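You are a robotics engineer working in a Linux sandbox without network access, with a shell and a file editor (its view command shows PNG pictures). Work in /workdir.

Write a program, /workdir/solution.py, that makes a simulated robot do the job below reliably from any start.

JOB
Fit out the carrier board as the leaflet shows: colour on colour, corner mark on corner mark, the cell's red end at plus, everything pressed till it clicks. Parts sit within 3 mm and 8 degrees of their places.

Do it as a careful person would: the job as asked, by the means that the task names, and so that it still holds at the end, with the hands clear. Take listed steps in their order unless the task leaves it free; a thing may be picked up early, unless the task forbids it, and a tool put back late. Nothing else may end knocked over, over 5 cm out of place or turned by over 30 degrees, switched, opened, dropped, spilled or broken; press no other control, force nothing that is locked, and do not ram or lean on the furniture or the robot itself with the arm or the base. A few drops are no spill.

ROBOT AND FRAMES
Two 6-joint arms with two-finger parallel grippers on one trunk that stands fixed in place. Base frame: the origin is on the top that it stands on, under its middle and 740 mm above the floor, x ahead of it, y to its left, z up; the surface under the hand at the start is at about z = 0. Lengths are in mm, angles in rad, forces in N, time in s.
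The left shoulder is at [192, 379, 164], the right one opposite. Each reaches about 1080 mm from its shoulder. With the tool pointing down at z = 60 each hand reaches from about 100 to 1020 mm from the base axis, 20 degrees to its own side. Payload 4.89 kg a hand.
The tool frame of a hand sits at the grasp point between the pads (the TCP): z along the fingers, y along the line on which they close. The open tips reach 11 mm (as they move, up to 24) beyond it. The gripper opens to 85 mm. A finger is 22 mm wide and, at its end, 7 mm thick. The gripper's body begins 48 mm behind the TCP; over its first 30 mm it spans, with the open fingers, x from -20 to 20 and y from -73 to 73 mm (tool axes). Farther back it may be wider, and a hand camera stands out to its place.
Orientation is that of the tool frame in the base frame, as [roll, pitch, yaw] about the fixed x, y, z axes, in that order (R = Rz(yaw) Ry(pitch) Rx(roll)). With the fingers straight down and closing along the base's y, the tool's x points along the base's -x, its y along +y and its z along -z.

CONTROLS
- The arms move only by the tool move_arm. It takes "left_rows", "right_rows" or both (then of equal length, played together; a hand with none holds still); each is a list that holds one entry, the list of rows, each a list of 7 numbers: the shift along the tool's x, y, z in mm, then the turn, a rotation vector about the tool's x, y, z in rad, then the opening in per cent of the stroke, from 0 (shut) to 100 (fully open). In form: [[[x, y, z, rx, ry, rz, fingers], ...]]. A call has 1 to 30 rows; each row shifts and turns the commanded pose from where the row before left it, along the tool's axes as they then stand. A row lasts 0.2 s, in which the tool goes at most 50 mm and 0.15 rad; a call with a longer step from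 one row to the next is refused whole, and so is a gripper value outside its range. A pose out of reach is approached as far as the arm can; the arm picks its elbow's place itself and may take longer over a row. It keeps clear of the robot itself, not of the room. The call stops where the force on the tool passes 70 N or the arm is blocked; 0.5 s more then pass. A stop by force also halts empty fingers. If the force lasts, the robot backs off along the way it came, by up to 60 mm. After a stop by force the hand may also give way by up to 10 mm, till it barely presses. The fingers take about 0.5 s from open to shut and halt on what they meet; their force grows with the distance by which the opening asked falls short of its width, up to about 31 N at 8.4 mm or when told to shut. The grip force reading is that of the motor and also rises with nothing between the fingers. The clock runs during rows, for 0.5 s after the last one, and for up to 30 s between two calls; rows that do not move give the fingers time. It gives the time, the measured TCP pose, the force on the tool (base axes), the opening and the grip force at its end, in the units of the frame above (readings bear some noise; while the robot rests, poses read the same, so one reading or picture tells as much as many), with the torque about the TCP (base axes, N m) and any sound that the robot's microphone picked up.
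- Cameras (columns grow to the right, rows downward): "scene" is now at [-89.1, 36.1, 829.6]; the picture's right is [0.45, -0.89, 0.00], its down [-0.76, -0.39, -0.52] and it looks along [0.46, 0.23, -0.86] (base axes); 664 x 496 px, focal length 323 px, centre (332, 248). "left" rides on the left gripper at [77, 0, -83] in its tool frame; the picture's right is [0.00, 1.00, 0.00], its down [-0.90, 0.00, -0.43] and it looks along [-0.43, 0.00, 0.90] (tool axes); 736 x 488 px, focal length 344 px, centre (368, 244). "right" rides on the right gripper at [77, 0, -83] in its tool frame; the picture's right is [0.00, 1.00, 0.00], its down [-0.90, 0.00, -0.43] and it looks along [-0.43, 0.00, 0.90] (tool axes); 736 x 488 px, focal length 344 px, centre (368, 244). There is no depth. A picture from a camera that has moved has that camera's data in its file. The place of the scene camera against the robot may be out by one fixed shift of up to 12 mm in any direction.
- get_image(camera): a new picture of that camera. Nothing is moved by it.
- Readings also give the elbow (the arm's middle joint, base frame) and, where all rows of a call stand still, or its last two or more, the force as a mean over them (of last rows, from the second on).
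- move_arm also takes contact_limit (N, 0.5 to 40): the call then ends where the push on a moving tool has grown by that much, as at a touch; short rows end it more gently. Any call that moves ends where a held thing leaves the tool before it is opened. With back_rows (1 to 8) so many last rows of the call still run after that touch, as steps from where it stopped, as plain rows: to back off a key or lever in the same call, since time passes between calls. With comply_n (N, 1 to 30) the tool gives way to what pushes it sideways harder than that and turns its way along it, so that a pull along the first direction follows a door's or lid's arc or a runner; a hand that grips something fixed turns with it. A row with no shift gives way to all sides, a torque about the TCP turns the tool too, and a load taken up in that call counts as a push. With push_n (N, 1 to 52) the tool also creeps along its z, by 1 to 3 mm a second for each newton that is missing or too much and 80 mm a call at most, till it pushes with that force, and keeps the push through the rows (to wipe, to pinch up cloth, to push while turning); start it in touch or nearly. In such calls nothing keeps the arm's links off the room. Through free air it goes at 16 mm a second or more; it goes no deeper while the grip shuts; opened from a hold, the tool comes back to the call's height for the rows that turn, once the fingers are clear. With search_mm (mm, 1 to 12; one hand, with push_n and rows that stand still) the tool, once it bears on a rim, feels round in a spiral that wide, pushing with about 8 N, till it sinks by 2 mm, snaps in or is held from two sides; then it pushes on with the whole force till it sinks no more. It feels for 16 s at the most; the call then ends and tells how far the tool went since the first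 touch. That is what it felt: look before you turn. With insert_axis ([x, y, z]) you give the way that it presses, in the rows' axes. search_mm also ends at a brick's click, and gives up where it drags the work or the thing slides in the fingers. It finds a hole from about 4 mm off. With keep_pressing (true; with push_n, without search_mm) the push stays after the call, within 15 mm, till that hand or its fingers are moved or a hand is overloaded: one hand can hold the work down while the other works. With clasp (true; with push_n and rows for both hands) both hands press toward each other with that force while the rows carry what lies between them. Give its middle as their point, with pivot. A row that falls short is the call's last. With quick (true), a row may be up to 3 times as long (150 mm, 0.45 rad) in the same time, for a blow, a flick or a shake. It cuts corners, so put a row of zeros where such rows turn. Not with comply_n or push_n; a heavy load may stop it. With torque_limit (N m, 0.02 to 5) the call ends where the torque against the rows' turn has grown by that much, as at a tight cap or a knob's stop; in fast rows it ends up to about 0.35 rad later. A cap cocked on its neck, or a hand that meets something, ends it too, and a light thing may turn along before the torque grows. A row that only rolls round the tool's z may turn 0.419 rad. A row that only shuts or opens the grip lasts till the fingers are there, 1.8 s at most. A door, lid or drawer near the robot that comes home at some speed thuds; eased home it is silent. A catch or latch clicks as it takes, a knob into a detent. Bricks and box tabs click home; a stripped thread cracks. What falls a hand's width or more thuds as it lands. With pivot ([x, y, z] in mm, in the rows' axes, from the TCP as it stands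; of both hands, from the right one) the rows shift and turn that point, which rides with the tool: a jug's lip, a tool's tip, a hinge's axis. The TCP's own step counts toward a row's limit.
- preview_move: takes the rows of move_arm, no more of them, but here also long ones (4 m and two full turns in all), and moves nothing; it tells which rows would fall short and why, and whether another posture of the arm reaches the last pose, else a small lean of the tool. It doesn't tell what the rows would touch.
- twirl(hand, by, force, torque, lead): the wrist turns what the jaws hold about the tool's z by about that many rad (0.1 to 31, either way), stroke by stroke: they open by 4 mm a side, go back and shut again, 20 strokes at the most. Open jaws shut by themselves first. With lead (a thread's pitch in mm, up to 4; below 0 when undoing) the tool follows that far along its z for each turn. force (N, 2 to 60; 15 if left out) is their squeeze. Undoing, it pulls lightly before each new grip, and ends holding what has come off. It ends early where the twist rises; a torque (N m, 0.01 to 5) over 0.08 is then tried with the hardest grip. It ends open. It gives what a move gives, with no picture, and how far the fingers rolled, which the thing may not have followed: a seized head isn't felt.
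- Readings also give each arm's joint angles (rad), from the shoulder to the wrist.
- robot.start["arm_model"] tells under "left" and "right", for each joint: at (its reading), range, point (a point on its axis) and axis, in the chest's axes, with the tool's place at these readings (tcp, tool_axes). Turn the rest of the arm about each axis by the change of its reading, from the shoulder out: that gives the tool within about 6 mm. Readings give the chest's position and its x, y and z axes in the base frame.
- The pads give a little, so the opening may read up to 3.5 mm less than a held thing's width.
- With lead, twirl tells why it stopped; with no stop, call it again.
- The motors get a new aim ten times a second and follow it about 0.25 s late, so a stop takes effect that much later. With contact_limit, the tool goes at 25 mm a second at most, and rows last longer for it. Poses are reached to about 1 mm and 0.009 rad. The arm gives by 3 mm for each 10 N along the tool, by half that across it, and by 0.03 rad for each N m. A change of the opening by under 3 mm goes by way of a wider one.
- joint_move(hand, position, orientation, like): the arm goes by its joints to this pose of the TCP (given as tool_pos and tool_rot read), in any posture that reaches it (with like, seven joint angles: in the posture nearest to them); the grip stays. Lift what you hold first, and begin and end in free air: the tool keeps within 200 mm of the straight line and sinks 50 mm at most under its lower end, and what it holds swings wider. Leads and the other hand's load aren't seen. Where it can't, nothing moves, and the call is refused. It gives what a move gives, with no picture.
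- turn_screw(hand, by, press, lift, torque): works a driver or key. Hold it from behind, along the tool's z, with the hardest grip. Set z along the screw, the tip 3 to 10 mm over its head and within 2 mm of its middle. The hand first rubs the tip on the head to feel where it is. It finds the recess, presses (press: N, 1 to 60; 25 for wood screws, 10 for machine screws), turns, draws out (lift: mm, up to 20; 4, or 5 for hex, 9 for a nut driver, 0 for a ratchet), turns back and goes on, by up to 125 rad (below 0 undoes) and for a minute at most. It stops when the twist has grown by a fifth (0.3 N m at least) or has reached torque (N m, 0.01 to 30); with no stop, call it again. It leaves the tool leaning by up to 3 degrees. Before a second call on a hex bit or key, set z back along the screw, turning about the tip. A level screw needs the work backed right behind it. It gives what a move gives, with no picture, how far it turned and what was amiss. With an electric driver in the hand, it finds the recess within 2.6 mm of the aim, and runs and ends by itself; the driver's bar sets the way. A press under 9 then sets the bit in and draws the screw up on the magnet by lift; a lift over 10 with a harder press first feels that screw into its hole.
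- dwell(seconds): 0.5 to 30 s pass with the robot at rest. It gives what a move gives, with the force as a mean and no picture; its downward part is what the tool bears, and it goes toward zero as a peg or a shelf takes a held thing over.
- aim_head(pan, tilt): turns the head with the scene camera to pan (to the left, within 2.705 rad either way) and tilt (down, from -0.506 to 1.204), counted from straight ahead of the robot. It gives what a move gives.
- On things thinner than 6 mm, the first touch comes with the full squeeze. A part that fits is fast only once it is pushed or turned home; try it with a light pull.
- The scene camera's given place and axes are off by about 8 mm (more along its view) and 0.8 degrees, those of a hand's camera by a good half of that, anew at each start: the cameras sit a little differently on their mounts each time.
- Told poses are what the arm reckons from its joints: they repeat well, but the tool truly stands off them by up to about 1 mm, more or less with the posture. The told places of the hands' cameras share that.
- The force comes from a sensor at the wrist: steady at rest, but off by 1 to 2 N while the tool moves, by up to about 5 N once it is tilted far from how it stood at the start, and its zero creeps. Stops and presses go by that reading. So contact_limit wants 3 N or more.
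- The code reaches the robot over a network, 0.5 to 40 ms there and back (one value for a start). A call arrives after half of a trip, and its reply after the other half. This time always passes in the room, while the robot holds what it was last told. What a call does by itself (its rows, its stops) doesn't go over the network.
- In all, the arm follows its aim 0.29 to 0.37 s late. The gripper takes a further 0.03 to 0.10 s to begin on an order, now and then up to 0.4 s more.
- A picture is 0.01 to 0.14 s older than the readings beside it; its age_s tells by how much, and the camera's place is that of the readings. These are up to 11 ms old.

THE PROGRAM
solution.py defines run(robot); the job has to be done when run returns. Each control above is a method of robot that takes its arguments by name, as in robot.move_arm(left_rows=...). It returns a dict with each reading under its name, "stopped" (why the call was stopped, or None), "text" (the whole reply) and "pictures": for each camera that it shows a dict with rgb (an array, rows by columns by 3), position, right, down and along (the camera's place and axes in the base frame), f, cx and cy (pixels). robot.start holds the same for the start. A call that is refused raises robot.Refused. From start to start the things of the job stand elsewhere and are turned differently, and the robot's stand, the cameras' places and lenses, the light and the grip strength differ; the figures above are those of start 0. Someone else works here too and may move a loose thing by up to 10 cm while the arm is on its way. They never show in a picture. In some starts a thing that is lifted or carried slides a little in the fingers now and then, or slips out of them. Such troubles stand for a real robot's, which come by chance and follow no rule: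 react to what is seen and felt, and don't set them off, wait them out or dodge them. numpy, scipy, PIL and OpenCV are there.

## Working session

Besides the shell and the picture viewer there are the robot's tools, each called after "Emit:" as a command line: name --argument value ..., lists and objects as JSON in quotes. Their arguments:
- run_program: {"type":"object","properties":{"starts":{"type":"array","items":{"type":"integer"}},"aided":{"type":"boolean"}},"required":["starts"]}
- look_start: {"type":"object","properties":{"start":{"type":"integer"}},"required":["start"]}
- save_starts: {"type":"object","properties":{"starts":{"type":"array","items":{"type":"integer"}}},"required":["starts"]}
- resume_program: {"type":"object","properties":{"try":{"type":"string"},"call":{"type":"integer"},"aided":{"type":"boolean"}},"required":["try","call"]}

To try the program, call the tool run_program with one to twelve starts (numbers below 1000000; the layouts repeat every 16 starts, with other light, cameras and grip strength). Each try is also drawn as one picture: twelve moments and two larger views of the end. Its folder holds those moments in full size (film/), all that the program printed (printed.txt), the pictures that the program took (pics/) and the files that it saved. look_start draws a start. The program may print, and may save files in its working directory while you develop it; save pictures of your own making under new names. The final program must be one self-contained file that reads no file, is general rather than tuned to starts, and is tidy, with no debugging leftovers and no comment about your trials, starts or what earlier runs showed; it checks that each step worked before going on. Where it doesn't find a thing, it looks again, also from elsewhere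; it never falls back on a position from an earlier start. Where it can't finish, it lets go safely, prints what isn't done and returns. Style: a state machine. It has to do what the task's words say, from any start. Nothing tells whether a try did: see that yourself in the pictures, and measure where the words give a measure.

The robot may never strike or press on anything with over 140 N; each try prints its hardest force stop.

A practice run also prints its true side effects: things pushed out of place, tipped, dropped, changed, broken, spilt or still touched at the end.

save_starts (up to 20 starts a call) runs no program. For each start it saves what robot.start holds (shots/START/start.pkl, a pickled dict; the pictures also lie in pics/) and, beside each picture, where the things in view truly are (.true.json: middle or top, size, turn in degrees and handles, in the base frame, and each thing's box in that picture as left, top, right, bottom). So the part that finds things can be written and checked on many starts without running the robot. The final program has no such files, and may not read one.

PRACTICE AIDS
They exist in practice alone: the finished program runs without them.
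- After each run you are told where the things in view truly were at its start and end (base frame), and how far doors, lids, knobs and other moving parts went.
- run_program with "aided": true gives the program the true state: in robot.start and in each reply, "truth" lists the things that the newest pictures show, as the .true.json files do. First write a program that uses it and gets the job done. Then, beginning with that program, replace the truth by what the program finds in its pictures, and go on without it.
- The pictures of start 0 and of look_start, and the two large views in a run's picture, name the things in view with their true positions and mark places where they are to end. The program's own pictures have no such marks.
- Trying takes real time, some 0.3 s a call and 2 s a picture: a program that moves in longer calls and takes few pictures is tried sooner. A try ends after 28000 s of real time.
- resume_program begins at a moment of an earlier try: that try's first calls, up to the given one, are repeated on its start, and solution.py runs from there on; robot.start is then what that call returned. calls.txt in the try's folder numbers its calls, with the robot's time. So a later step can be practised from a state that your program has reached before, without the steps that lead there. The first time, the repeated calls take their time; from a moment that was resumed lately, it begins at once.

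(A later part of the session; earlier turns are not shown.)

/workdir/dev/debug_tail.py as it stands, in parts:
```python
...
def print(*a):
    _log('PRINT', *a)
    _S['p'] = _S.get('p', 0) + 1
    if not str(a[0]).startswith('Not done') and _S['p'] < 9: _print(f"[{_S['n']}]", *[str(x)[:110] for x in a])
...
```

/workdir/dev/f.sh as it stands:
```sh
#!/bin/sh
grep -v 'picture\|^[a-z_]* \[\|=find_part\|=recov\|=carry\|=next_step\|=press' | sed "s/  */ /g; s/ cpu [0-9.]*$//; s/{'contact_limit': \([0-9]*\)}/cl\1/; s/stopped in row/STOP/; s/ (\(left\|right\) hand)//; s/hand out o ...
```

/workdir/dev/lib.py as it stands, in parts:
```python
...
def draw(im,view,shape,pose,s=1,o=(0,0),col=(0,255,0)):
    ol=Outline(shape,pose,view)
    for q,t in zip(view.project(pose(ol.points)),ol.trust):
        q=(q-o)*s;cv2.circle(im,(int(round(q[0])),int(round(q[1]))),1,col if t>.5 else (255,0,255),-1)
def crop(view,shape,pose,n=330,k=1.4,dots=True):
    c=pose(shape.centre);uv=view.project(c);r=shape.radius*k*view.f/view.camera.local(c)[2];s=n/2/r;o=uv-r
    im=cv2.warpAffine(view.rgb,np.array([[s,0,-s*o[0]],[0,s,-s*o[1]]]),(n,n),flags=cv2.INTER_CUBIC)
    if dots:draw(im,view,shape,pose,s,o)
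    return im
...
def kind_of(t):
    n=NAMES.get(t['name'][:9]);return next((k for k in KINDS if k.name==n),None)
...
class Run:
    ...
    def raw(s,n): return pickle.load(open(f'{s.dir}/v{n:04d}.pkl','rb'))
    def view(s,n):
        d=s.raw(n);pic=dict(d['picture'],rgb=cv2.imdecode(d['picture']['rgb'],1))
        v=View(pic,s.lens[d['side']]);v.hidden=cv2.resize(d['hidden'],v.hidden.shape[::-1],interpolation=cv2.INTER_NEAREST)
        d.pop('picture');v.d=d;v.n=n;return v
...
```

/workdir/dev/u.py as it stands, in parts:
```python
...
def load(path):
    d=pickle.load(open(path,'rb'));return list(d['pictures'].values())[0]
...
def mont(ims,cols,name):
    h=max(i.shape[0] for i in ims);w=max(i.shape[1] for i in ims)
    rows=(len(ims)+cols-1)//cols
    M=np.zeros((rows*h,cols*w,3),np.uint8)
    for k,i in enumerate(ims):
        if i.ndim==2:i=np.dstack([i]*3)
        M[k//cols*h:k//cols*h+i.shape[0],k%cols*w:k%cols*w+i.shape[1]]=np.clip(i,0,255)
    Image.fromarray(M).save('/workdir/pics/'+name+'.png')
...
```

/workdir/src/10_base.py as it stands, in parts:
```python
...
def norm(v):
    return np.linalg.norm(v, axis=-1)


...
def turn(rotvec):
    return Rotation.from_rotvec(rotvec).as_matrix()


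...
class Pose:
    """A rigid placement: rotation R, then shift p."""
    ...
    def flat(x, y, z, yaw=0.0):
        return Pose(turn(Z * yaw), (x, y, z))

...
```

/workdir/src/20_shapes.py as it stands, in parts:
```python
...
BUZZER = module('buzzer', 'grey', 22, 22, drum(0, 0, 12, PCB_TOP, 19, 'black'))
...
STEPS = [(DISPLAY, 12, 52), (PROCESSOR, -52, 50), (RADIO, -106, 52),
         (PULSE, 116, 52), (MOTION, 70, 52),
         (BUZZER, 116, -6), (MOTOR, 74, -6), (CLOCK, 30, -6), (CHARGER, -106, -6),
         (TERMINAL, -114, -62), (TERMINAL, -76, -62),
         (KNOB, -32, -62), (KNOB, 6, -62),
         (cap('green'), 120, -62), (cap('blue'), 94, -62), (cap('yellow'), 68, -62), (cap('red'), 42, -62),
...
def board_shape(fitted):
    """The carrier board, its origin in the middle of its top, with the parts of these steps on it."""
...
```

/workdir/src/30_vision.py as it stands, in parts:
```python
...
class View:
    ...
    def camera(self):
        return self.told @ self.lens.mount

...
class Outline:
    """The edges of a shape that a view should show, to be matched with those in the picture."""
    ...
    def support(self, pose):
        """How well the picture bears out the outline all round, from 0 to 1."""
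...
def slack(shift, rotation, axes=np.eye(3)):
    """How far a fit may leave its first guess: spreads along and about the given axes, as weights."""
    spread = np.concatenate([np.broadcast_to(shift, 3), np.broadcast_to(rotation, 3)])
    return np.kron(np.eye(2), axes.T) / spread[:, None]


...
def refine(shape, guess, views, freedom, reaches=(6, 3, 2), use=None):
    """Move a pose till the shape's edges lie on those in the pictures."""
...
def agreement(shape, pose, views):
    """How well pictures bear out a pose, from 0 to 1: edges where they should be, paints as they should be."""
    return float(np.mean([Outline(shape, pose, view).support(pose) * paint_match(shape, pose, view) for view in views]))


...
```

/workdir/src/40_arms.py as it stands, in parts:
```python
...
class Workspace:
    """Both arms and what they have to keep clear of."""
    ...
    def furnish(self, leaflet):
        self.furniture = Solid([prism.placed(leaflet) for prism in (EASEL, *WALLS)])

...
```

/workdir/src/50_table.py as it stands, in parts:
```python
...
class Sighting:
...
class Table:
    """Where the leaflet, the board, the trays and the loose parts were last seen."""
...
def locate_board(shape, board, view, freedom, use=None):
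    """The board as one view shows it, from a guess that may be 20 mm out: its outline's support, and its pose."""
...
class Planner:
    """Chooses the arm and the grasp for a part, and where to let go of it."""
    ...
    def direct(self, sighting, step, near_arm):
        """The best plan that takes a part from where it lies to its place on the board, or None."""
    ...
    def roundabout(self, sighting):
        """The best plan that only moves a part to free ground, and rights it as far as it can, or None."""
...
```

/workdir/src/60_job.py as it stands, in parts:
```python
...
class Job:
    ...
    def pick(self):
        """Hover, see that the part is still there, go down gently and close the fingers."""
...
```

```bash
cd /workdir && cat > dev/endtruth.py <<'EOF'
import sys,glob,pickle,numpy as np
for d in sorted(glob.glob(f'/workdir/runs/{sys.argv[1]}*')):
    last={}
    for f in sorted(glob.glob(d+'/v*.pkl'))[-14:]:
        for t in pickle.load(open(f,'rb'))['truth']:
            if t['centre'][2]>20 and 'leaflet' not in t['name']: last[t['name'],]=t
    print(d[-8:],len(last),[(k[0].split()[1],t['tilt'],t['foot_top_z']) for k,t in last.items() if (t['tilt']>1 and 'cell' not in k[0]) or t['foot_top_z'][0]>(19.4 if 'module' in k[0] or 'term' in k[0] else 25.9 if 'knob' in k[0] else 23.4)])
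EOF
python dev/endtruth.py 021; python dev/endtruth.py 019; cd dev && python - <<'EOF'
from lib import *
ims=[]
for nm in ('021_start3','021_start10'):
    r=Run(nm)
    for n in r.ids:
        d=r.raw(n)
        if d['step']==5 and d['state']=='check_seat':
            v=r.view(n); home=Pose(*d['board'])@Pose.flat(116,-6,0.4)
            ims.append(crop(v,BUZZER.shape,home,330,2.0,False))
            print(nm,n,[(t['tilt'],t['foot_top_z'],t['yaw']) for t in d['truth'] if 'buzzer' in t['name']])
mont(ims)
EOF
```

```text
_start10 14 [('buzzer', 6, [19.0, 41.0])]
_start11 15 []
_start12 15 [('buzzer', 2, [19.0, 38.0])]
_start13 14 []
_start15 15 []
1_start3 15 [('buzzer', 11, [18.0, 41.0]), ('vibration', 3, [18.0, 34.0])]
1_start4 14 []
1_start6 15 []
1_start8 16 [('buzzer', 2, [19.0, 38.0])]
1_start9 14 []
9_start0 14 []
9_start2 14 []
9_start3 15 [('vibration', 7, [18.0, 34.0]), ('buzzer', 2, [18.0, 38.0]), ('button', 90, [16.0, 35.0])]
9_start5 14 []
9_start6 14 []
9_start7 16 [('lithium', 6, [28.0, 44.0])]
021_start3 247 [(41, [19.0, 48.0], -143.0)]
021_start3 260 [(21, [17.0, 43.0], -145.0)]
021_start3 268 [(11, [17.0, 41.0], -145.0)]
021_start10 243 [(33, [20.0, 48.0], -179.0)]
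021_start10 251 [(6, [19.0, 41.0], -179.0)]Traceback (most recent call last):
  File "<stdin>", line 11, in <module>
TypeError: mont() missing 2 required positional arguments: 'cols' and 'name'
```

View /workdir/pics/a.png

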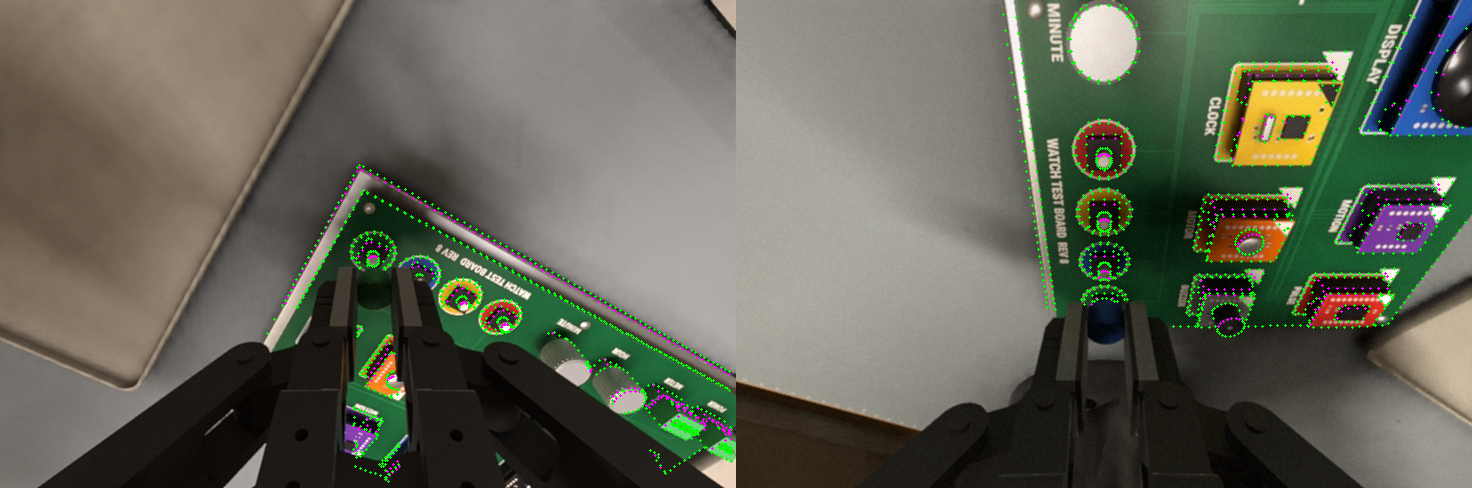

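```bash
cd /workdir/dev && cat u.py | head -20 && python - <<'EOF'
from lib import *
ims=[]
for nm,steps in (('021_start3',(5,6)),('021_start10',(5,)),('019_start3',(6,))):
    r=Run(nm)
    for n in r.ids:
        d=r.raw(n)
        if d['step'] in steps and d['state']=='check_seat':
            k,x,y=STEPS[d['step']]
            v=r.view(n); home=Pose(*d['board'])@Pose.flat(x,y,0.4)
            ims.append(crop(v,k.shape,home,300,1.9,False))
mont(ims,5,'a')
EOF
cd ..; awk '/^insert \[buzzer/,/^next_step/' runs/021_start3/log.txt | dev/f.sh 200 | tail -16;  awk '/^insert \[motor/,/^next_step/' runs/021_start3/log.txt | dev/f.sh 200 | tail -9
```

```text
import numpy as np,pickle,cv2,json,glob,os
from PIL import Image
def load(path):
    d=pickle.load(open(path,'rb'));return list(d['pictures'].values())[0]
def loadpng(path):
    d=json.load(open(path[:-4]+'.json'));d={k:np.array(v) if isinstance(v,list) else v for k,v in d.items()}
    d['rgb']=np.array(Image.open(path).convert('RGB'));return d
def mont(ims,cols,name):
    h=max(i.shape[0] for i in ims);w=max(i.shape[1] for i in ims)
    rows=(len(ims)+cols-1)//cols
    M=np.zeros((rows*h,cols*w,3),np.uint8)
    for k,i in enumerate(ims):
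        if i.ndim==2:i=np.dstack([i]*3)
        M[k//cols*h:k//cols*h+i.shape[0],k%cols*w:k%cols*w+i.shape[1]]=np.clip(i,0,255)
    Image.fromarray(M).save('/workdir/pics/'+name+'.png')
from scipy.spatial.transform import Rotation as Rot
from scipy.optimize import least_squares
class Cam:
    def __init__(s,p,m=np.zeros(6),df=0,k1=0,dc=(0,0)):
        R=np.column_stack([p['right'],p['down'],p['along']]);R=Rot.from_matrix(R).as_matrix()
 252 r n30 [345.5 73.1 71.4] F [-0.1 -0.7 -0.3] w14.5/15.0 g0 
 253 r n30 [220.5 460.2 70.9] F [-0.4 -0.6 -0.3] w14.5/15.0 g0 
 254 r n3 [215.9 472.7 70. ] F [-0.7 -0.4 -0.2] w14.5/15.0 g0 
 255 r n10 [219.5 467.4 59.9] F [-0.3 0. 0.5] w14.5/15.0 g0 cl12
 256 r n6 [218.9 467.9 56.5] F [-0.7 -1.9 27.4] w15.8/15.0 g3 {'push_n': 28.0}
 257 r n2 [218.5 467.7 56.9] F [-0.5 -0.2 12. ] w14.5/15.0 g1 
 258 r n2 [217.6 466.7 61.6] F [-0.5 -1. 0.8] w14.5/15.0 g0 STOP 2: the held thing left the tool
 259 r n6 [218.9 466.3 100.3] F [-0.7 -0.3 -0.5] w50.5/50.0 g0 
 =check_seat score=0.91 <[221. 463.6 17.3] y-143.6 t16.6> ERR [ 1.3 -0.3 -2. ] yaw 1.4 tt 21
 262 r n6 [218.3 467.1 65.8] F [-0.2 -0.2 0. ] w14.5/15.0 g0 
 263 r n6 [218.6 466.7 57.4] F [-2.5 1.2 2.7] w14.5/15.0 g0 cl12
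 264 r n6 [219.7 466.8 55.7] F [-3. -4. 35.5] w16.8/15.0 g5 {'push_n': 36.0} heard: snap
 265 r n2 [219.2 466.2 56.3] F [-0.6 1.5 14.2] w14.5/15.0 g0 
 266 r n2 [218.3 464.9 60.7] F [-0.3 0.4 -0.1] w14.5/15.0 g0 STOP 2: the held thing left the tool
 267 r n6 [219.9 465.7 100.4] F [-0.4 -0.6 -0.5] w50.5/50.0 g0 
 =check_seat score=0.91 <[220.9 464.1 18. ] y-144.1 t11.5> ERR [ 1.4 -0.7 -0.6] yaw 0.9 tt 11
 =insert short=1.36
 =check_seat score=0.69 <[254.3 490.2 25.5] y-143.4 t31.1> ERR [1.3 0.9 1.6] yaw 0.6 tt 31
 295 l n19 [249.8 497.5 75.4] F [-0.5 0.7 0.3] w15.5/15.0 g0 
 296 l n12 [252.5 491.1 61.5] F [-3. -0.3 6. ] w15.5/15.0 g1 cl12
 297 l n6 [253.7 489.3 56.1] F [ 2.9 -2.8 18.6] w15.8/15.0 g2 {'push_n': 28.0} heard: snap
 298 l n2 [251. 489.8 56.6] F [0.1 1.3 2.1] w15.2/15.0 g0 
 299 l n2 [250.8 489.4 72.1] F [-0.6 0.5 -0.4] w15.2/15.0 g0 
 300 l n5 [252.9 492.1 100.1] F [-0.9 -0.1 0.2] w50.2/50.0 g0 
 =check_seat score=0.82 <[254.2 490.2 18.5] y-143.5 t2.8> ERR [ 0.9 0.3 -0.1] yaw -0.5 tt 3
```

View /workdir/pics/a.png

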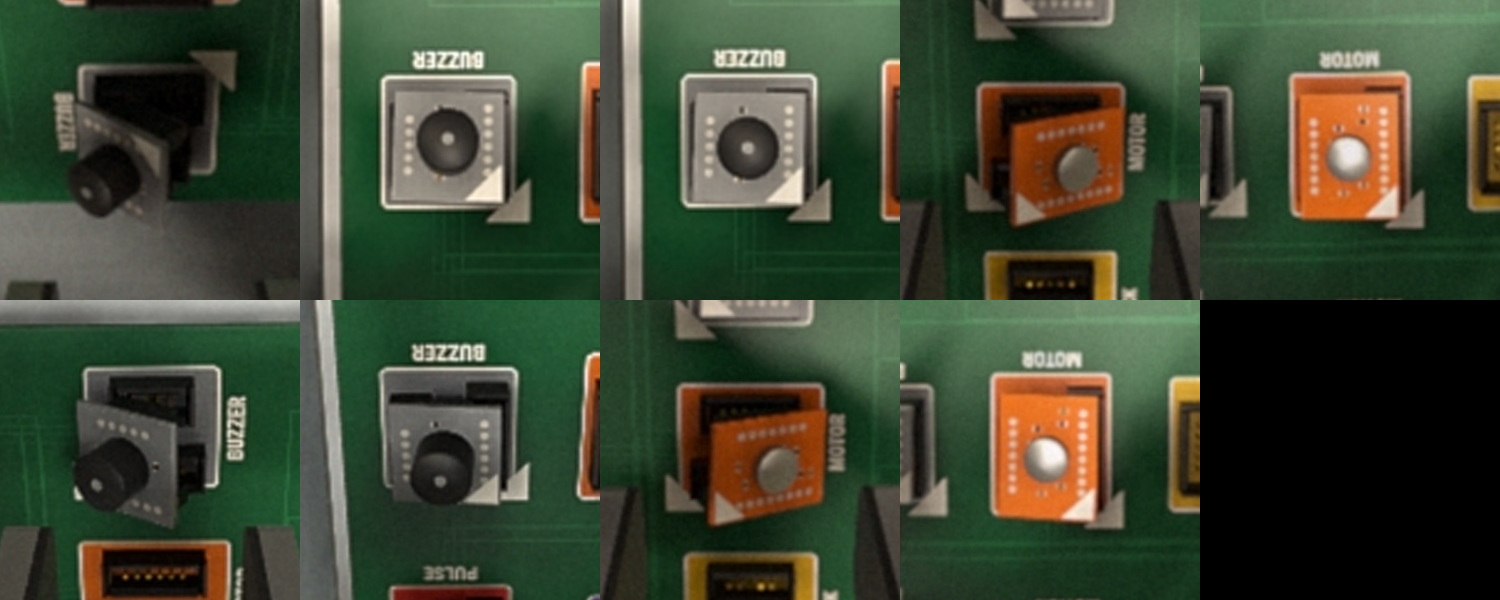

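```bash
cd /workdir/dev && cat > seateval.py <<'EOF'
from lib import *
ims=[]
for nm in sorted(os.path.basename(d) for d in glob.glob('/workdir/runs/021*')):
    r=Run(nm); r.dir='/workdir/runs/'+nm; k0=0
    for n in r.ids:
        d=r.raw(n)
        if d['step']==int(sys.argv[1]) and d['state']=='check_seat':
            k0+=1
            if k0!=2: continue
            kind,x,y=STEPS[d['step']]
            view=r.view(n); b=Pose(*d['board']); site=b((x,y,0))
            _,board=locate_board(board_shape([STEPS[i] for i in d['fitted']]),b,view,slack((8,8,.1),(.002,.002,.04)),lambda p:norm(p-site)<130)
            home=board@Pose.flat(x,y,kind.seat)
            guesses=[home]+[home@Pose(turn(X*rock),Z*(kind.rest-kind.seat)) for rock in (0,-.3,.3)]
            fr=slack((0.15,0.3,1),(0.1,0.05,0.01),board.R)
            fits=[refine(kind.shape,g,[view],fr,(5,3,2)) for g in guesses]
            print(nm[4:],[t['tilt'] for t in d['truth'] if kind_of(t) is kind],*[f'{Outline(kind.shape,f,view).support(f):.2f}/{agreement(kind.shape,f,[view]):.2f} z{f.p[2]:.1f} t{np.degrees(f.tilt):.0f} |' for f in fits])
            if len(ims)<8: ims+=[crop(view,kind.shape,f,360,1.3) for f in fits[:2]]
mont([np.clip(255*(i/255.)**.6,0,255) for i in ims],4,'a')
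EOF
python seateval.py 1; sed -n '/^class Outline/,/^def sweep/p' ../src/30_vision.py
```

```text
start10 [0] 0.59/0.53 z17.9 t0 | 0.61/0.50 z22.9 t5 | 0.46/0.36 z23.3 t17 | 0.39/0.31 z23.0 t15 |
start11 [0] 0.58/0.55 z18.3 t1 | 0.64/0.53 z22.3 t5 | 0.49/0.39 z23.0 t17 | 0.44/0.35 z22.6 t14 |
start12 [0] 0.71/0.66 z18.1 t1 | 0.58/0.52 z21.3 t1 | 0.51/0.40 z22.8 t15 | 0.51/0.35 z24.6 t20 |
start13 [0] 0.54/0.49 z17.8 t1 | 0.56/0.47 z22.6 t4 | 0.45/0.36 z23.0 t17 | 0.57/0.47 z25.5 t2 |
start15 [0] 0.58/0.52 z19.0 t1 | 0.65/0.53 z23.1 t4 | 0.48/0.37 z23.6 t17 | 0.41/0.31 z22.4 t18 |
start3 [0] 0.53/0.47 z18.1 t0 | 0.60/0.50 z22.0 t4 | 0.48/0.36 z22.9 t16 | 0.39/0.31 z22.4 t11 |
start4 [0] 0.63/0.58 z18.5 t1 | 0.64/0.50 z23.6 t3 | 0.49/0.39 z23.4 t17 | 0.47/0.35 z23.4 t19 |
start6 [14] 0.36/0.28 z18.3 t0 | 0.50/0.37 z22.8 t7 | 0.64/0.59 z23.4 t17 | 0.55/0.40 z25.3 t6 |
start8 [0] 0.60/0.54 z19.4 t1 | 0.62/0.52 z22.8 t5 | 0.46/0.36 z23.8 t17 | 0.35/0.27 z22.8 t17 |
start9 [0] 0.59/0.52 z17.4 t1 | 0.46/0.38 z22.3 t5 | 0.39/0.30 z22.6 t13 | 0.49/0.28 z24.0 t19 |
class Outline:
    """The edges of a shape that a view should show, to be matched with those in the picture."""

    def __init__(self, shape, pose, view, use=None):
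        self.view = view
        index, across, ahead, behind = shape.visible_edges(pose.local(view.camera.p))
        keep = view.shows(pose(shape.points[index]))
        if use is not None:
            keep &= use(pose(shape.points[index]))
        self.index, self.across, ahead, behind = index[keep], across[keep], ahead[keep], behind[keep]
        self.points, self.tangents = shape.points[self.index], shape.tangents[self.index]
        self.known = (ahead != behind) & (ahead != BACKGROUND) & (behind != BACKGROUND)
        self.change = unit(PAINT_RGB[ahead] - PAINT_RGB[behind])
        self.trust = np.where(ahead == behind, 0.3, 1.0)

    def match(self, pose, reach):
        """For each sample: its place, the pixels gained per mm of shift, the pixels to go, the edge's strength."""
        view, points = self.view, pose(self.points)
        if not len(points):
            return points, points, np.zeros(0), np.zeros(0)
        pixels = view.project(points)
        along = unit(view.project(pose(self.points + 0.1 * self.tangents)) - pixels)
        normal = along[:, ::-1] * [1, -1]
        normal *= np.sign(dot(normal, view.project(pose(self.points + 0.1 * self.across)) - pixels))[:, None]
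        steps = np.arange(-np.ceil(2 * reach) - 3, np.ceil(2 * reach) + 4) / 2
        line = pixels[:, None] + steps[:, None] * normal[:, None]
        lanes = np.split(view.sample(np.vstack([line + side * along[:, None] for side in (-1, 0, 1)])), 3)
        profile = sum(lanes) / 3
        change, steps = (profile[:, 4:] - profile[:, :-4]) / 2, steps[2:-2]
        size = np.where(self.known[:, None], np.maximum(dot(change, self.change[:, None]), 0), norm(change))
        before, here, after, steps = size[:, :-2], size[:, 1:-1], size[:, 2:], steps[1:-1]
        crosswise = here ** 2 / (here ** 2 + norm(lanes[2] - lanes[0])[:, 3:-3] ** 2 / 4 + 1e-6)
        strength = np.minimum(1, 1.6 * contrast(here, profile[:, 3:-3])) * crosswise ** 2
        strength *= (here >= before) & (here > after)
        pick = np.arange(len(points)), (strength * here ** 0.3 / (1 + (steps / reach) ** 2 * 2)).argmax(1)
        bend = np.maximum(2 * here[pick] - before[pick] - after[pick], 1e-6)
        miss = steps[pick[1]] + np.clip(0.25 * (after[pick] - before[pick]) / bend, -0.25, 0.25)
        camera = view.camera
        local = camera.local(points)
        gain = np.column_stack([normal, -dot(normal, local[:, :2]) / local[:, 2]]) * view.f / local[:, 2:]
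        return points, gain @ camera.R.T, miss, strength[pick]

    def equations(self, pose, reach):
        """The matches as weighted equations: places, gains and pixels to go."""
        points, gain, miss, strength = self.match(pose, reach)
        weight = np.sqrt(self.trust * strength) / (1 + (miss / (0.45 * reach)) ** 2)
        return points, gain * weight[:, None], miss * weight

    def support(self, pose):
        """How well the picture bears out the outline all round, from 0 to 1."""
        points, _, miss, strength = self.match(pose, 2)
        if len(points) < 10:
            return 0.0
        right, down = (self.view.project(points) - self.view.project(points.mean(0))).T
        sectors = self.trust * np.maximum(0, np.cos(np.arctan2(down, right) - np.arange(8)[:, None] * PI / 4)) ** 4
        shares = sectors @ (strength / (1 + (miss / 1.2) ** 4)) / (sectors.sum(1) + 0.3)
        return np.exp(np.average(np.log(shares + 0.02), weights=np.minimum(1, sectors.sum(1))))


def slack(shift, rotation, axes=np.eye(3)):
    """How far a fit may leave its first guess: spreads along and about the given axes, as weights."""
    spread = np.concatenate([np.broadcast_to(shift, 3), np.broadcast_to(rotation, 3)])
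    return np.kron(np.eye(2), axes.T) / spread[:, None]


FREE = slack(10, 0.5)
RESTING = slack((10, 10, 1), (0.05, 0.05, 0.5))
UPRIGHT = slack((10, 10, 3), (1e-4, 1e-4, 0.5))
SLIDING = slack((30, 30, 1e-3), (1e-5, 1e-5, 0.5))


def refine(shape, guess, views, freedom, reaches=(6, 3, 2), use=None):
    """Move a pose till the shape's edges lie on those in the pictures."""
    pose = guess
    for reach in reaches:
        outlines = [Outline(shape, pose, view, use) for view in views]
        for _ in range(3):
            centre = pose(shape.centre)
            rows = [freedom]
            misses = [freedom @ np.concatenate([guess(shape.centre) - centre, rotvec(guess.R @ pose.R.T)])]
            for outline in outlines:
                points, gain, miss = outline.equations(pose, reach)
                rows.append(np.hstack([gain, np.cross(points - centre, gain)]))
                misses.append(miss)
            step = np.linalg.lstsq(np.vstack(rows), np.concatenate(misses), rcond=None)[0]
            pose = pose.turned(turn(step[3:]), centre).shifted(step[:3])
    return pose


def paint_match(shape, pose, view):
    """How well a picture shows each of the shape's paints in its place, from 0 to 1."""
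    eye = pose.local(view.camera.p)
    span = np.linspace(-1, 1, 44) * shape.radius
    targets = shape.centre + grid(span, span).reshape(-1, 3) @ swing(Z, unit(eye - shape.centre)).T
    paints = shape.cast(eye, targets)[1]
    seen = (paints != BACKGROUND) & view.shows(pose(targets))
    if not seen.any():
        return 0.0
    colours, paints = view.sample(view.project(pose(targets[seen]))[None])[0], paints[seen]
    present, areas = np.unique(paints, return_counts=True)
    main = present[areas.argmax()]
    light = np.median(norm(colours[paints == main]))
    matches = []
    for paint in present:
        match = likeness(colours[paints == paint], paint)
        if paint != main and PAINT_NAMES[paint] in ('white', 'black'):
            ratio = (norm(colours[paints == paint]) + 10) / (light + 10)
            match = np.clip((ratio if PAINT_NAMES[paint] == 'white' else 1 / ratio) * 4 - 4, 0, 1) * (0.5 + match / 2)
        matches.append(match.mean())
    return float(np.exp(np.average(np.log(np.add(matches, 0.1)), weights=areas ** 0.5)) - 0.1)


def agreement(shape, pose, views):
    """How well pictures bear out a pose, from 0 to 1: edges where they should be, paints as they should be."""
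    return float(np.mean([Outline(shape, pose, view).support(pose) * paint_match(shape, pose, view) for view in views]))


def best_fit(shape, views, guesses, freedom, reaches=(6, 3, 2)):
    """Refine each guess. Gives the agreement and the pose of the best."""
    poses = [refine(shape, guess, views, freedom, reaches) for guess in guesses]
    return max(((agreement(shape, pose, views), pose) for pose in poses), key=lambda fit: fit[0])


def sweep(shape, views, spots, reach, keep, facing=-1.0):
```

View /workdir/pics/a.png

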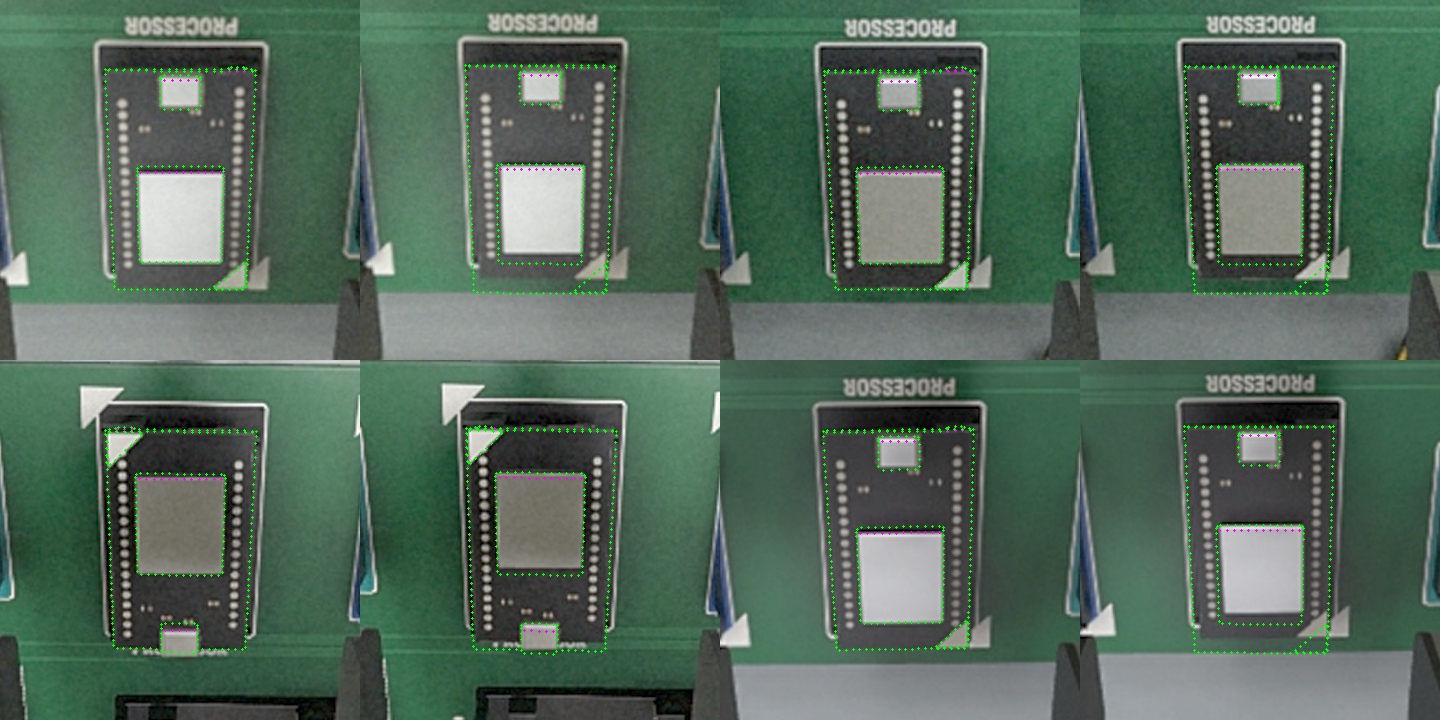

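```bash
cd /workdir/dev && sed -n 792,812p ../runs/021_start10/log.txt | cut -c1-150 && cat > capplan.py <<'EOF'
from lib import *
import types
r=Run('021_start10')
for n in r.ids:
    t=[t for t in r.raw(n)['truth'] if t['name'].startswith('yellow bu')]
    if t and n<552: print(n,t[0]['centre'],end='; ')
start=pickle.load(open('/workdir/shots/10/start.pkl','rb'))
ws=Workspace(types.SimpleNamespace(start=start)); ws.furnish(r.leaflet)
T=Table(); T.leaflet,T.board,T.trays=r.leaflet,r.board,r.trays
P=Planner(ws,T); step=STEPS[15]
s=Sighting(step[0],Pose.flat(164,-464,0),1); T.sightings=[s]
for f in (lambda:P.direct(s,step,ws.arms[1]),lambda:P.roundabout(s)):
    t0=time.time();p=f()
    print(p and (p.arm.side,np.degrees(p.grasp.lean),p.cost,(p.pick@p.grasp.hand).R.round(2),p.goal.p,np.degrees(p.goal.tilt)),time.time()-t0)
vs=[r.view(n) for n in r.ids if 543<n<551]
ims=[]
for v in vs:
    im=v.rgb.copy(); draw(im,v,step[0].shape,s.pose); ims.append(im); print(v.n,v.d['side'],v.camera.p)
mont(ims,2,'a')
EOF
python capplan.py
```

```text
inspect [yellow cap] t=960.8
   541 r n7 [393.4 -75.8 383.7] F [ 0.   0.3 -0.4] w19.6/20.0 g0 
   543 l n30 [307.7 371.9 147.7] F [ 0.2  0.3 -0.5] w24.0/24.0 g0 
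   544 l n30 [ 224.6 -385.2   74.7] F [ 0.   0.6 -0.9] w24.0/24.0 g0 
   545 l n4 [ 220.8 -421.1   70.1] F [ 0.5  0.5 -0.5] w24.0/24.0 g0 
   546 picture left
   548 l n5 [ 219.9 -420.7   73.2] F [ 0.4  0.3 -0.8] w24.0/24.0 g0 
   549 picture left
 =inspect yellow cap:0.83<[ 164.1 -467.2   -5. ] y11.5 t0.0> ERR [ 0.1 -3.2 -5. ] yaw 0.0 tt 0 near [] cpu 0.8
choose_grasp [yellow cap] t=981.4
 =choose_grasp cpu 2.2
PRINT choose_grasp: the fingers cannot get at the yellow cap
recover [yellow cap] t=981.4
   550 l n1 [ 220.  -419.9   80. ] F [ 0.4  0.6 -1.2] w24.0/24.0 g0 
 =recover cpu 0.0
find_part [yellow cap] t=985.7
 =find_part cpu 0.0
inspect [yellow cap] t=985.7
 =inspect yellow cap:0.83<[ 164.1 -467.2   -5. ] y11.5 t0.0> ERR [ 0.1 -3.2 -5. ] yaw 0.0 tt 0 near [] cpu 0.0
PRINT inspect: the left camera finds no place to look from
recover [yellow cap] t=985.7
9 [164.0, -464.0, 5.0]; 12 [164.0, -464.0, 5.0]; 18 [164.0, -464.0, 5.0]; 21 [164.0, -464.0, 5.0]; 24 [164.0, -464.0, 5.0]; 27 [164.0, -464.0, 5.0]; 30 [164.0, -464.0, 5.0]; 33 [164.0, -464.0, 5.0]; 36 [164.0, -464.0, 5.0]; 42 [164.0, -464.0, 5.0]; 349 [164.0, -464.0, 5.0]; 434 [164.0, -464.0, 5.0]; 444 [164.0, -464.0, 5.0]; 546 [164.0, -464.0, 5.0]; 549 [164.0, -464.0, 5.0]; ('left', np.float64(-22.0), np.float64(10.396262134820434), array([[ 0.9 ,  0.26, -0.36],
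       [ 0.24, -0.97, -0.1 ],
       [-0.37,  0.  , -0.93]]), array([ 68. , -62. ,   4.4]), np.float64(0.0)) 0.7831690311431885
('right', np.float64(-40.0), np.float64(6.7214625205474166), array([[ 0.77,  0.  , -0.64],
       [ 0.  , -1.  ,  0.  ],
       [-0.64,  0.  , -0.77]]), array([ 373.73546701, -312.94874811,    4.5       ]), np.float64(0.0)) 1.298997402191162
546 left [ 167.24648033 -346.90796165  124.43717058]
549 left [ 166.13721885 -345.74238473  127.16117803]
```

View /workdir/pics/a.png

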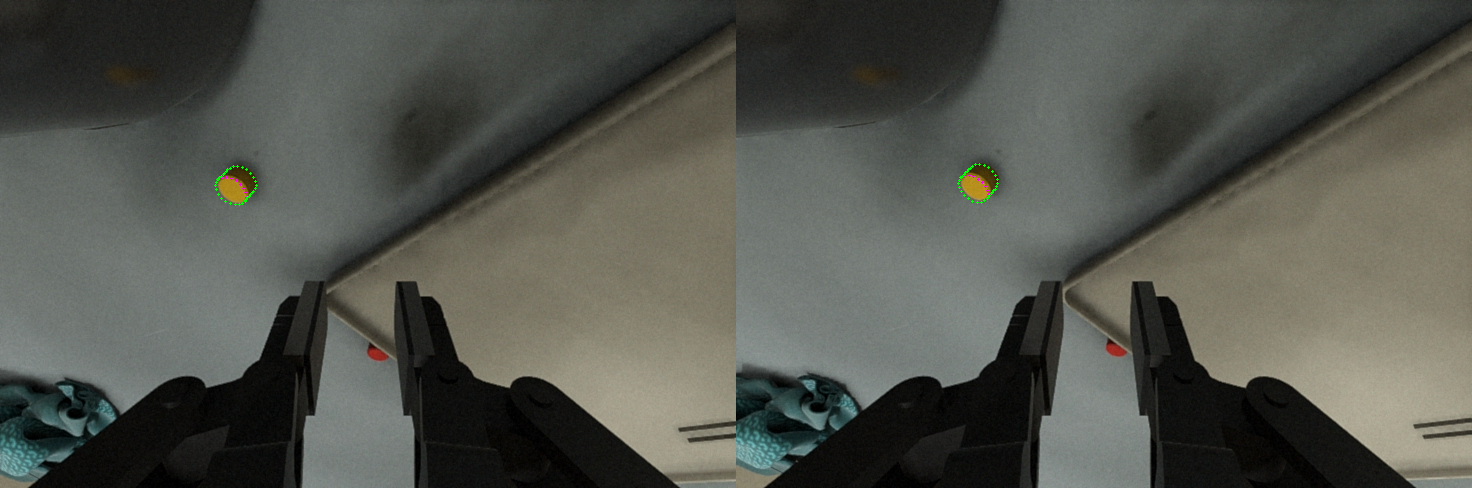

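```bash
cd /workdir && for s in 4 15 13; do grep -B12 -A22 -m1 'PRINT pick' runs/021_start$s/log.txt | grep -v '^   [0-9]* [lr] n\(30\|[12][0-9]\) .*g0 $' | dev/f.sh 170; echo; done; grep -B8 -A14 -m1 'PRINT The' runs/021_start11/log.txt | dev/f.sh 170
```

```text
 =inspect processor:0.70<[304.7 297.4 3.4] y-146.5 t0.0> ERR [-0.3 0.4 -0.6] yaw 0.5 tt 0
 =choose_grasp left direct cost 0.6 w30.0 open 38.0 lean 0 [ 0. 0. -5.] <[-52. 50. 0.4] y-0.0 t0.0>
 83 l n7 [304.6 297.6 76.6] F [ 0. -0.5 -0.3] w38.1/38.0 g0 
 85 l n3 [304.6 297.7 53.2] F [ 0.2 -0.1 -0.3] w38.1/38.0 g0 
 86 l n9 [304.9 297.6 31.5] F [0.2 0. 0.2] w38.1/38.0 g0 cl5
 87 l n3 [304.9 297.6 31.5] F [0.1 0.1 0.2] w25.2/25.0 g0 
 88 l n3 [304.9 297.5 31.4] F [ 0.2 -0.3 0.5] w38.1/38.0 g0 
 =pick score=0.72 <[305. 297.8 3.4] y-146.8 t0.0> ERR [-0. 0.8 -0.6] yaw 0.2 tt 0
PRINT pick: the fingers closed to 25.2 mm on a part of 30 mm
 89 l n5 [304.4 297.7 80.1] F [ 0. -0.5 -0.4] w38.1/38.0 g0 
 91 l n5 [265. 250.3 85.9] F [ 0.3 0.1 -0.3] w38.1/38.0 g0 
 94 l n6 [365.8 292. 85.9] F [-0.3 -0.1 -0.4] w38.1/38.0 g0 
 =inspect processor:0.05<[275. 285.9 31.4] y99.9 t69.6> ERR [ -8.9 -87.2 2. ] yaw -122.1 tt 0
 97 l n6 [268.7 293.6 200.2] F [ 0.4 -0.1 -0.3] w38.1/38.0 g0 
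 100 l n6 [344.1 345.1 86. ] F [-0.1 0. -0.1] w38.1/38.0 g0 

 =choose_grasp right direct cost 4.8 w26.0 open 34.0 lean -12 [ 0. 0. -3.2] <[30. -6. 0.4] y-0.0 t0.0>
 320 l n5 [-350.8 667. 225. ] F [ 1.1 -0.7 0.7] w49.9/50.0 g0 
 325 r n3 [173.5 368.1 51.7] F [0.2 0.4 0.9] w34.0/34.0 g0 
 326 r n9 [173.5 367.9 47.6] F [1.2 0.3 0.7] w34.0/34.0 g0 cl5
 327 r n3 [173.5 367.9 47.6] F [1.2 0.3 0.7] w20.7/21.0 g0 
 328 r n3 [173.5 367.9 47.6] F [1.1 0.1 0.9] w34.0/34.0 g0 
 =pick score=0.75 <[169. 367.3 -0.3] y-83.5 t0.0> ERR [-0. 0.3 -0.3] yaw 0.5 tt 0
PRINT pick: the fingers closed to 20.7 mm on a part of 26 mm
 329 r n4 [173.4 367.9 80.4] F [ 0.6 -0.4 -0.1] w34.0/34.0 g0 
 =inspect clock:0.65<[169.1 367.2 0. ] y-83.6 t0.0> ERR [0.1 0.2 0. ] yaw 0.4 tt 0
 =choose_grasp right direct cost 7.1 w26.0 open 34.0 lean -12 [-13. 0. -1.8] <[30. -6. 0.4] y-0.0 t0.0>
 340 r n3 [186.2 369.4 50.7] F [0.5 0. 0.8] w34.0/34.0 g0 
 341 r n9 [187.4 369.4 28. ] F [1.1 0.4 0.7] w34.0/34.0 g0 cl5
 342 r n3 [187.4 369.4 28.1] F [0.7 0.1 1.1] w26.0/21.0 g20 
 =pick score=0.74 <[169.4 367.2 0. ] y-83.3 t0.0> ERR [0.4 0.2 0. ] yaw 0.7 tt 0

 =inspect buzzer:0.76<[528.5 216.8 0.3] y-125.8 t0.0> ERR [-0.5 -0.2 0.3] yaw 0.2 tt 0
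 =choose_grasp left direct cost 2.0 w22.0 open 30.0 lean 0 [ 0. 0. -5.] <[116. -6. 0.4] y-0.0 t0.0>
 220 l n3 [528.5 216.9 50.5] F [-0.9 0.4 -0.1] w30.0/30.0 g0 
 221 l n9 [528.4 217. 35.2] F [ 0.1 -0.2 -1. ] w30.0/30.0 g0 cl5 STOP 8: touch
 =pick score=0.78 <[528.3 216.8 0.3] y-126.0 t0.0> ERR [-0.7 -0.2 0.3] yaw 0.0 tt 0
PRINT pick: the fingers did not get down beside the part
 222 l n5 [528.3 216.9 80.5] F [-0.4 0.1 -0.9] w30.0/30.0 g0 
 224 l n4 [510.8 158.7 86.5] F [-0.4 0.3 -0.9] w30.0/30.0 g0 
 =inspect buzzer:0.72<[528.4 216.7 -0.3] y-125.9 t0.0> ERR [-0.6 -0.3 -0.3] yaw 0.1 tt 0
 =choose_grasp left direct cost 6.1 w22.0 open 30.0 lean 12 [-0. -0. -3.2] <[116. -6. 0.4] y-0.0 t0.0>
 233 l n3 [525.1 219.5 52.2] F [-0.6 -0.3 0.2] w30.0/30.0 g0 
 234 l n9 [525.5 219.4 30.7] F [-0.1 -0.5 1. ] w30.0/30.0 g0 cl5
 235 l n3 [525.2 219.4 30.4] F [-0.7 -0.1 0.1] w22.0/17.0 g16 
 =pick score=0.84 <[528.5 216.6 -0.3] y-125.9 t0.0> ERR [-0.5 -0.4 -0.3] yaw 0.1 tt 0

 362 l n3 [ 148.5 -238.2 33.5] F [ 1.2 0.5 -0.3] w21.2/16.0 g12 
 =pick score=0.77 <[ 148.3 -238.2 -1. ] y-32.2 t0.0> ERR [-0.7 -1.2 -1. ] yaw 179.8 tt 0
 363 l n7 [ 148.4 -238.2 82.1] F [ 1.2 0.3 -0.1] w21.2/16.0 g11 
 365 l n21 [272.5 38.5 81.7] F [0.8 0.4 0. ] w15.6/16.0 g0 STOP 16: the held thing left the tool
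 366 l n3 [272.6 38.4 81.6] F [ 1.2 0.4 -0.3] w15.6/16.0 g0 
PRINT The terminal block slipped out of the fingers.
 367 l n3 [272.6 38.4 81.6] F [ 0.6 0.4 -0.4] w26.9/27.0 g0 
 368 l n6 [272.5 38.9 126.6] F [1.2 0.3 0. ] w26.9/27.0 g0 
 =slipped
 370 l n4 [253.9 -20.6 84.1] F [ 1.4 0.6 -0.3] w26.9/27.0 g0 
 373 l n7 [331.1 56.2 84.2] F [ 0.7 0.4 -0.5] w26.9/27.0 g0 
 =inspect terminal block:0.11<[291.8 18.2 6.6] y-110.6 t46.8> ERR [56.1 71.6 -0.2] yaw 45.4 tt 0
```

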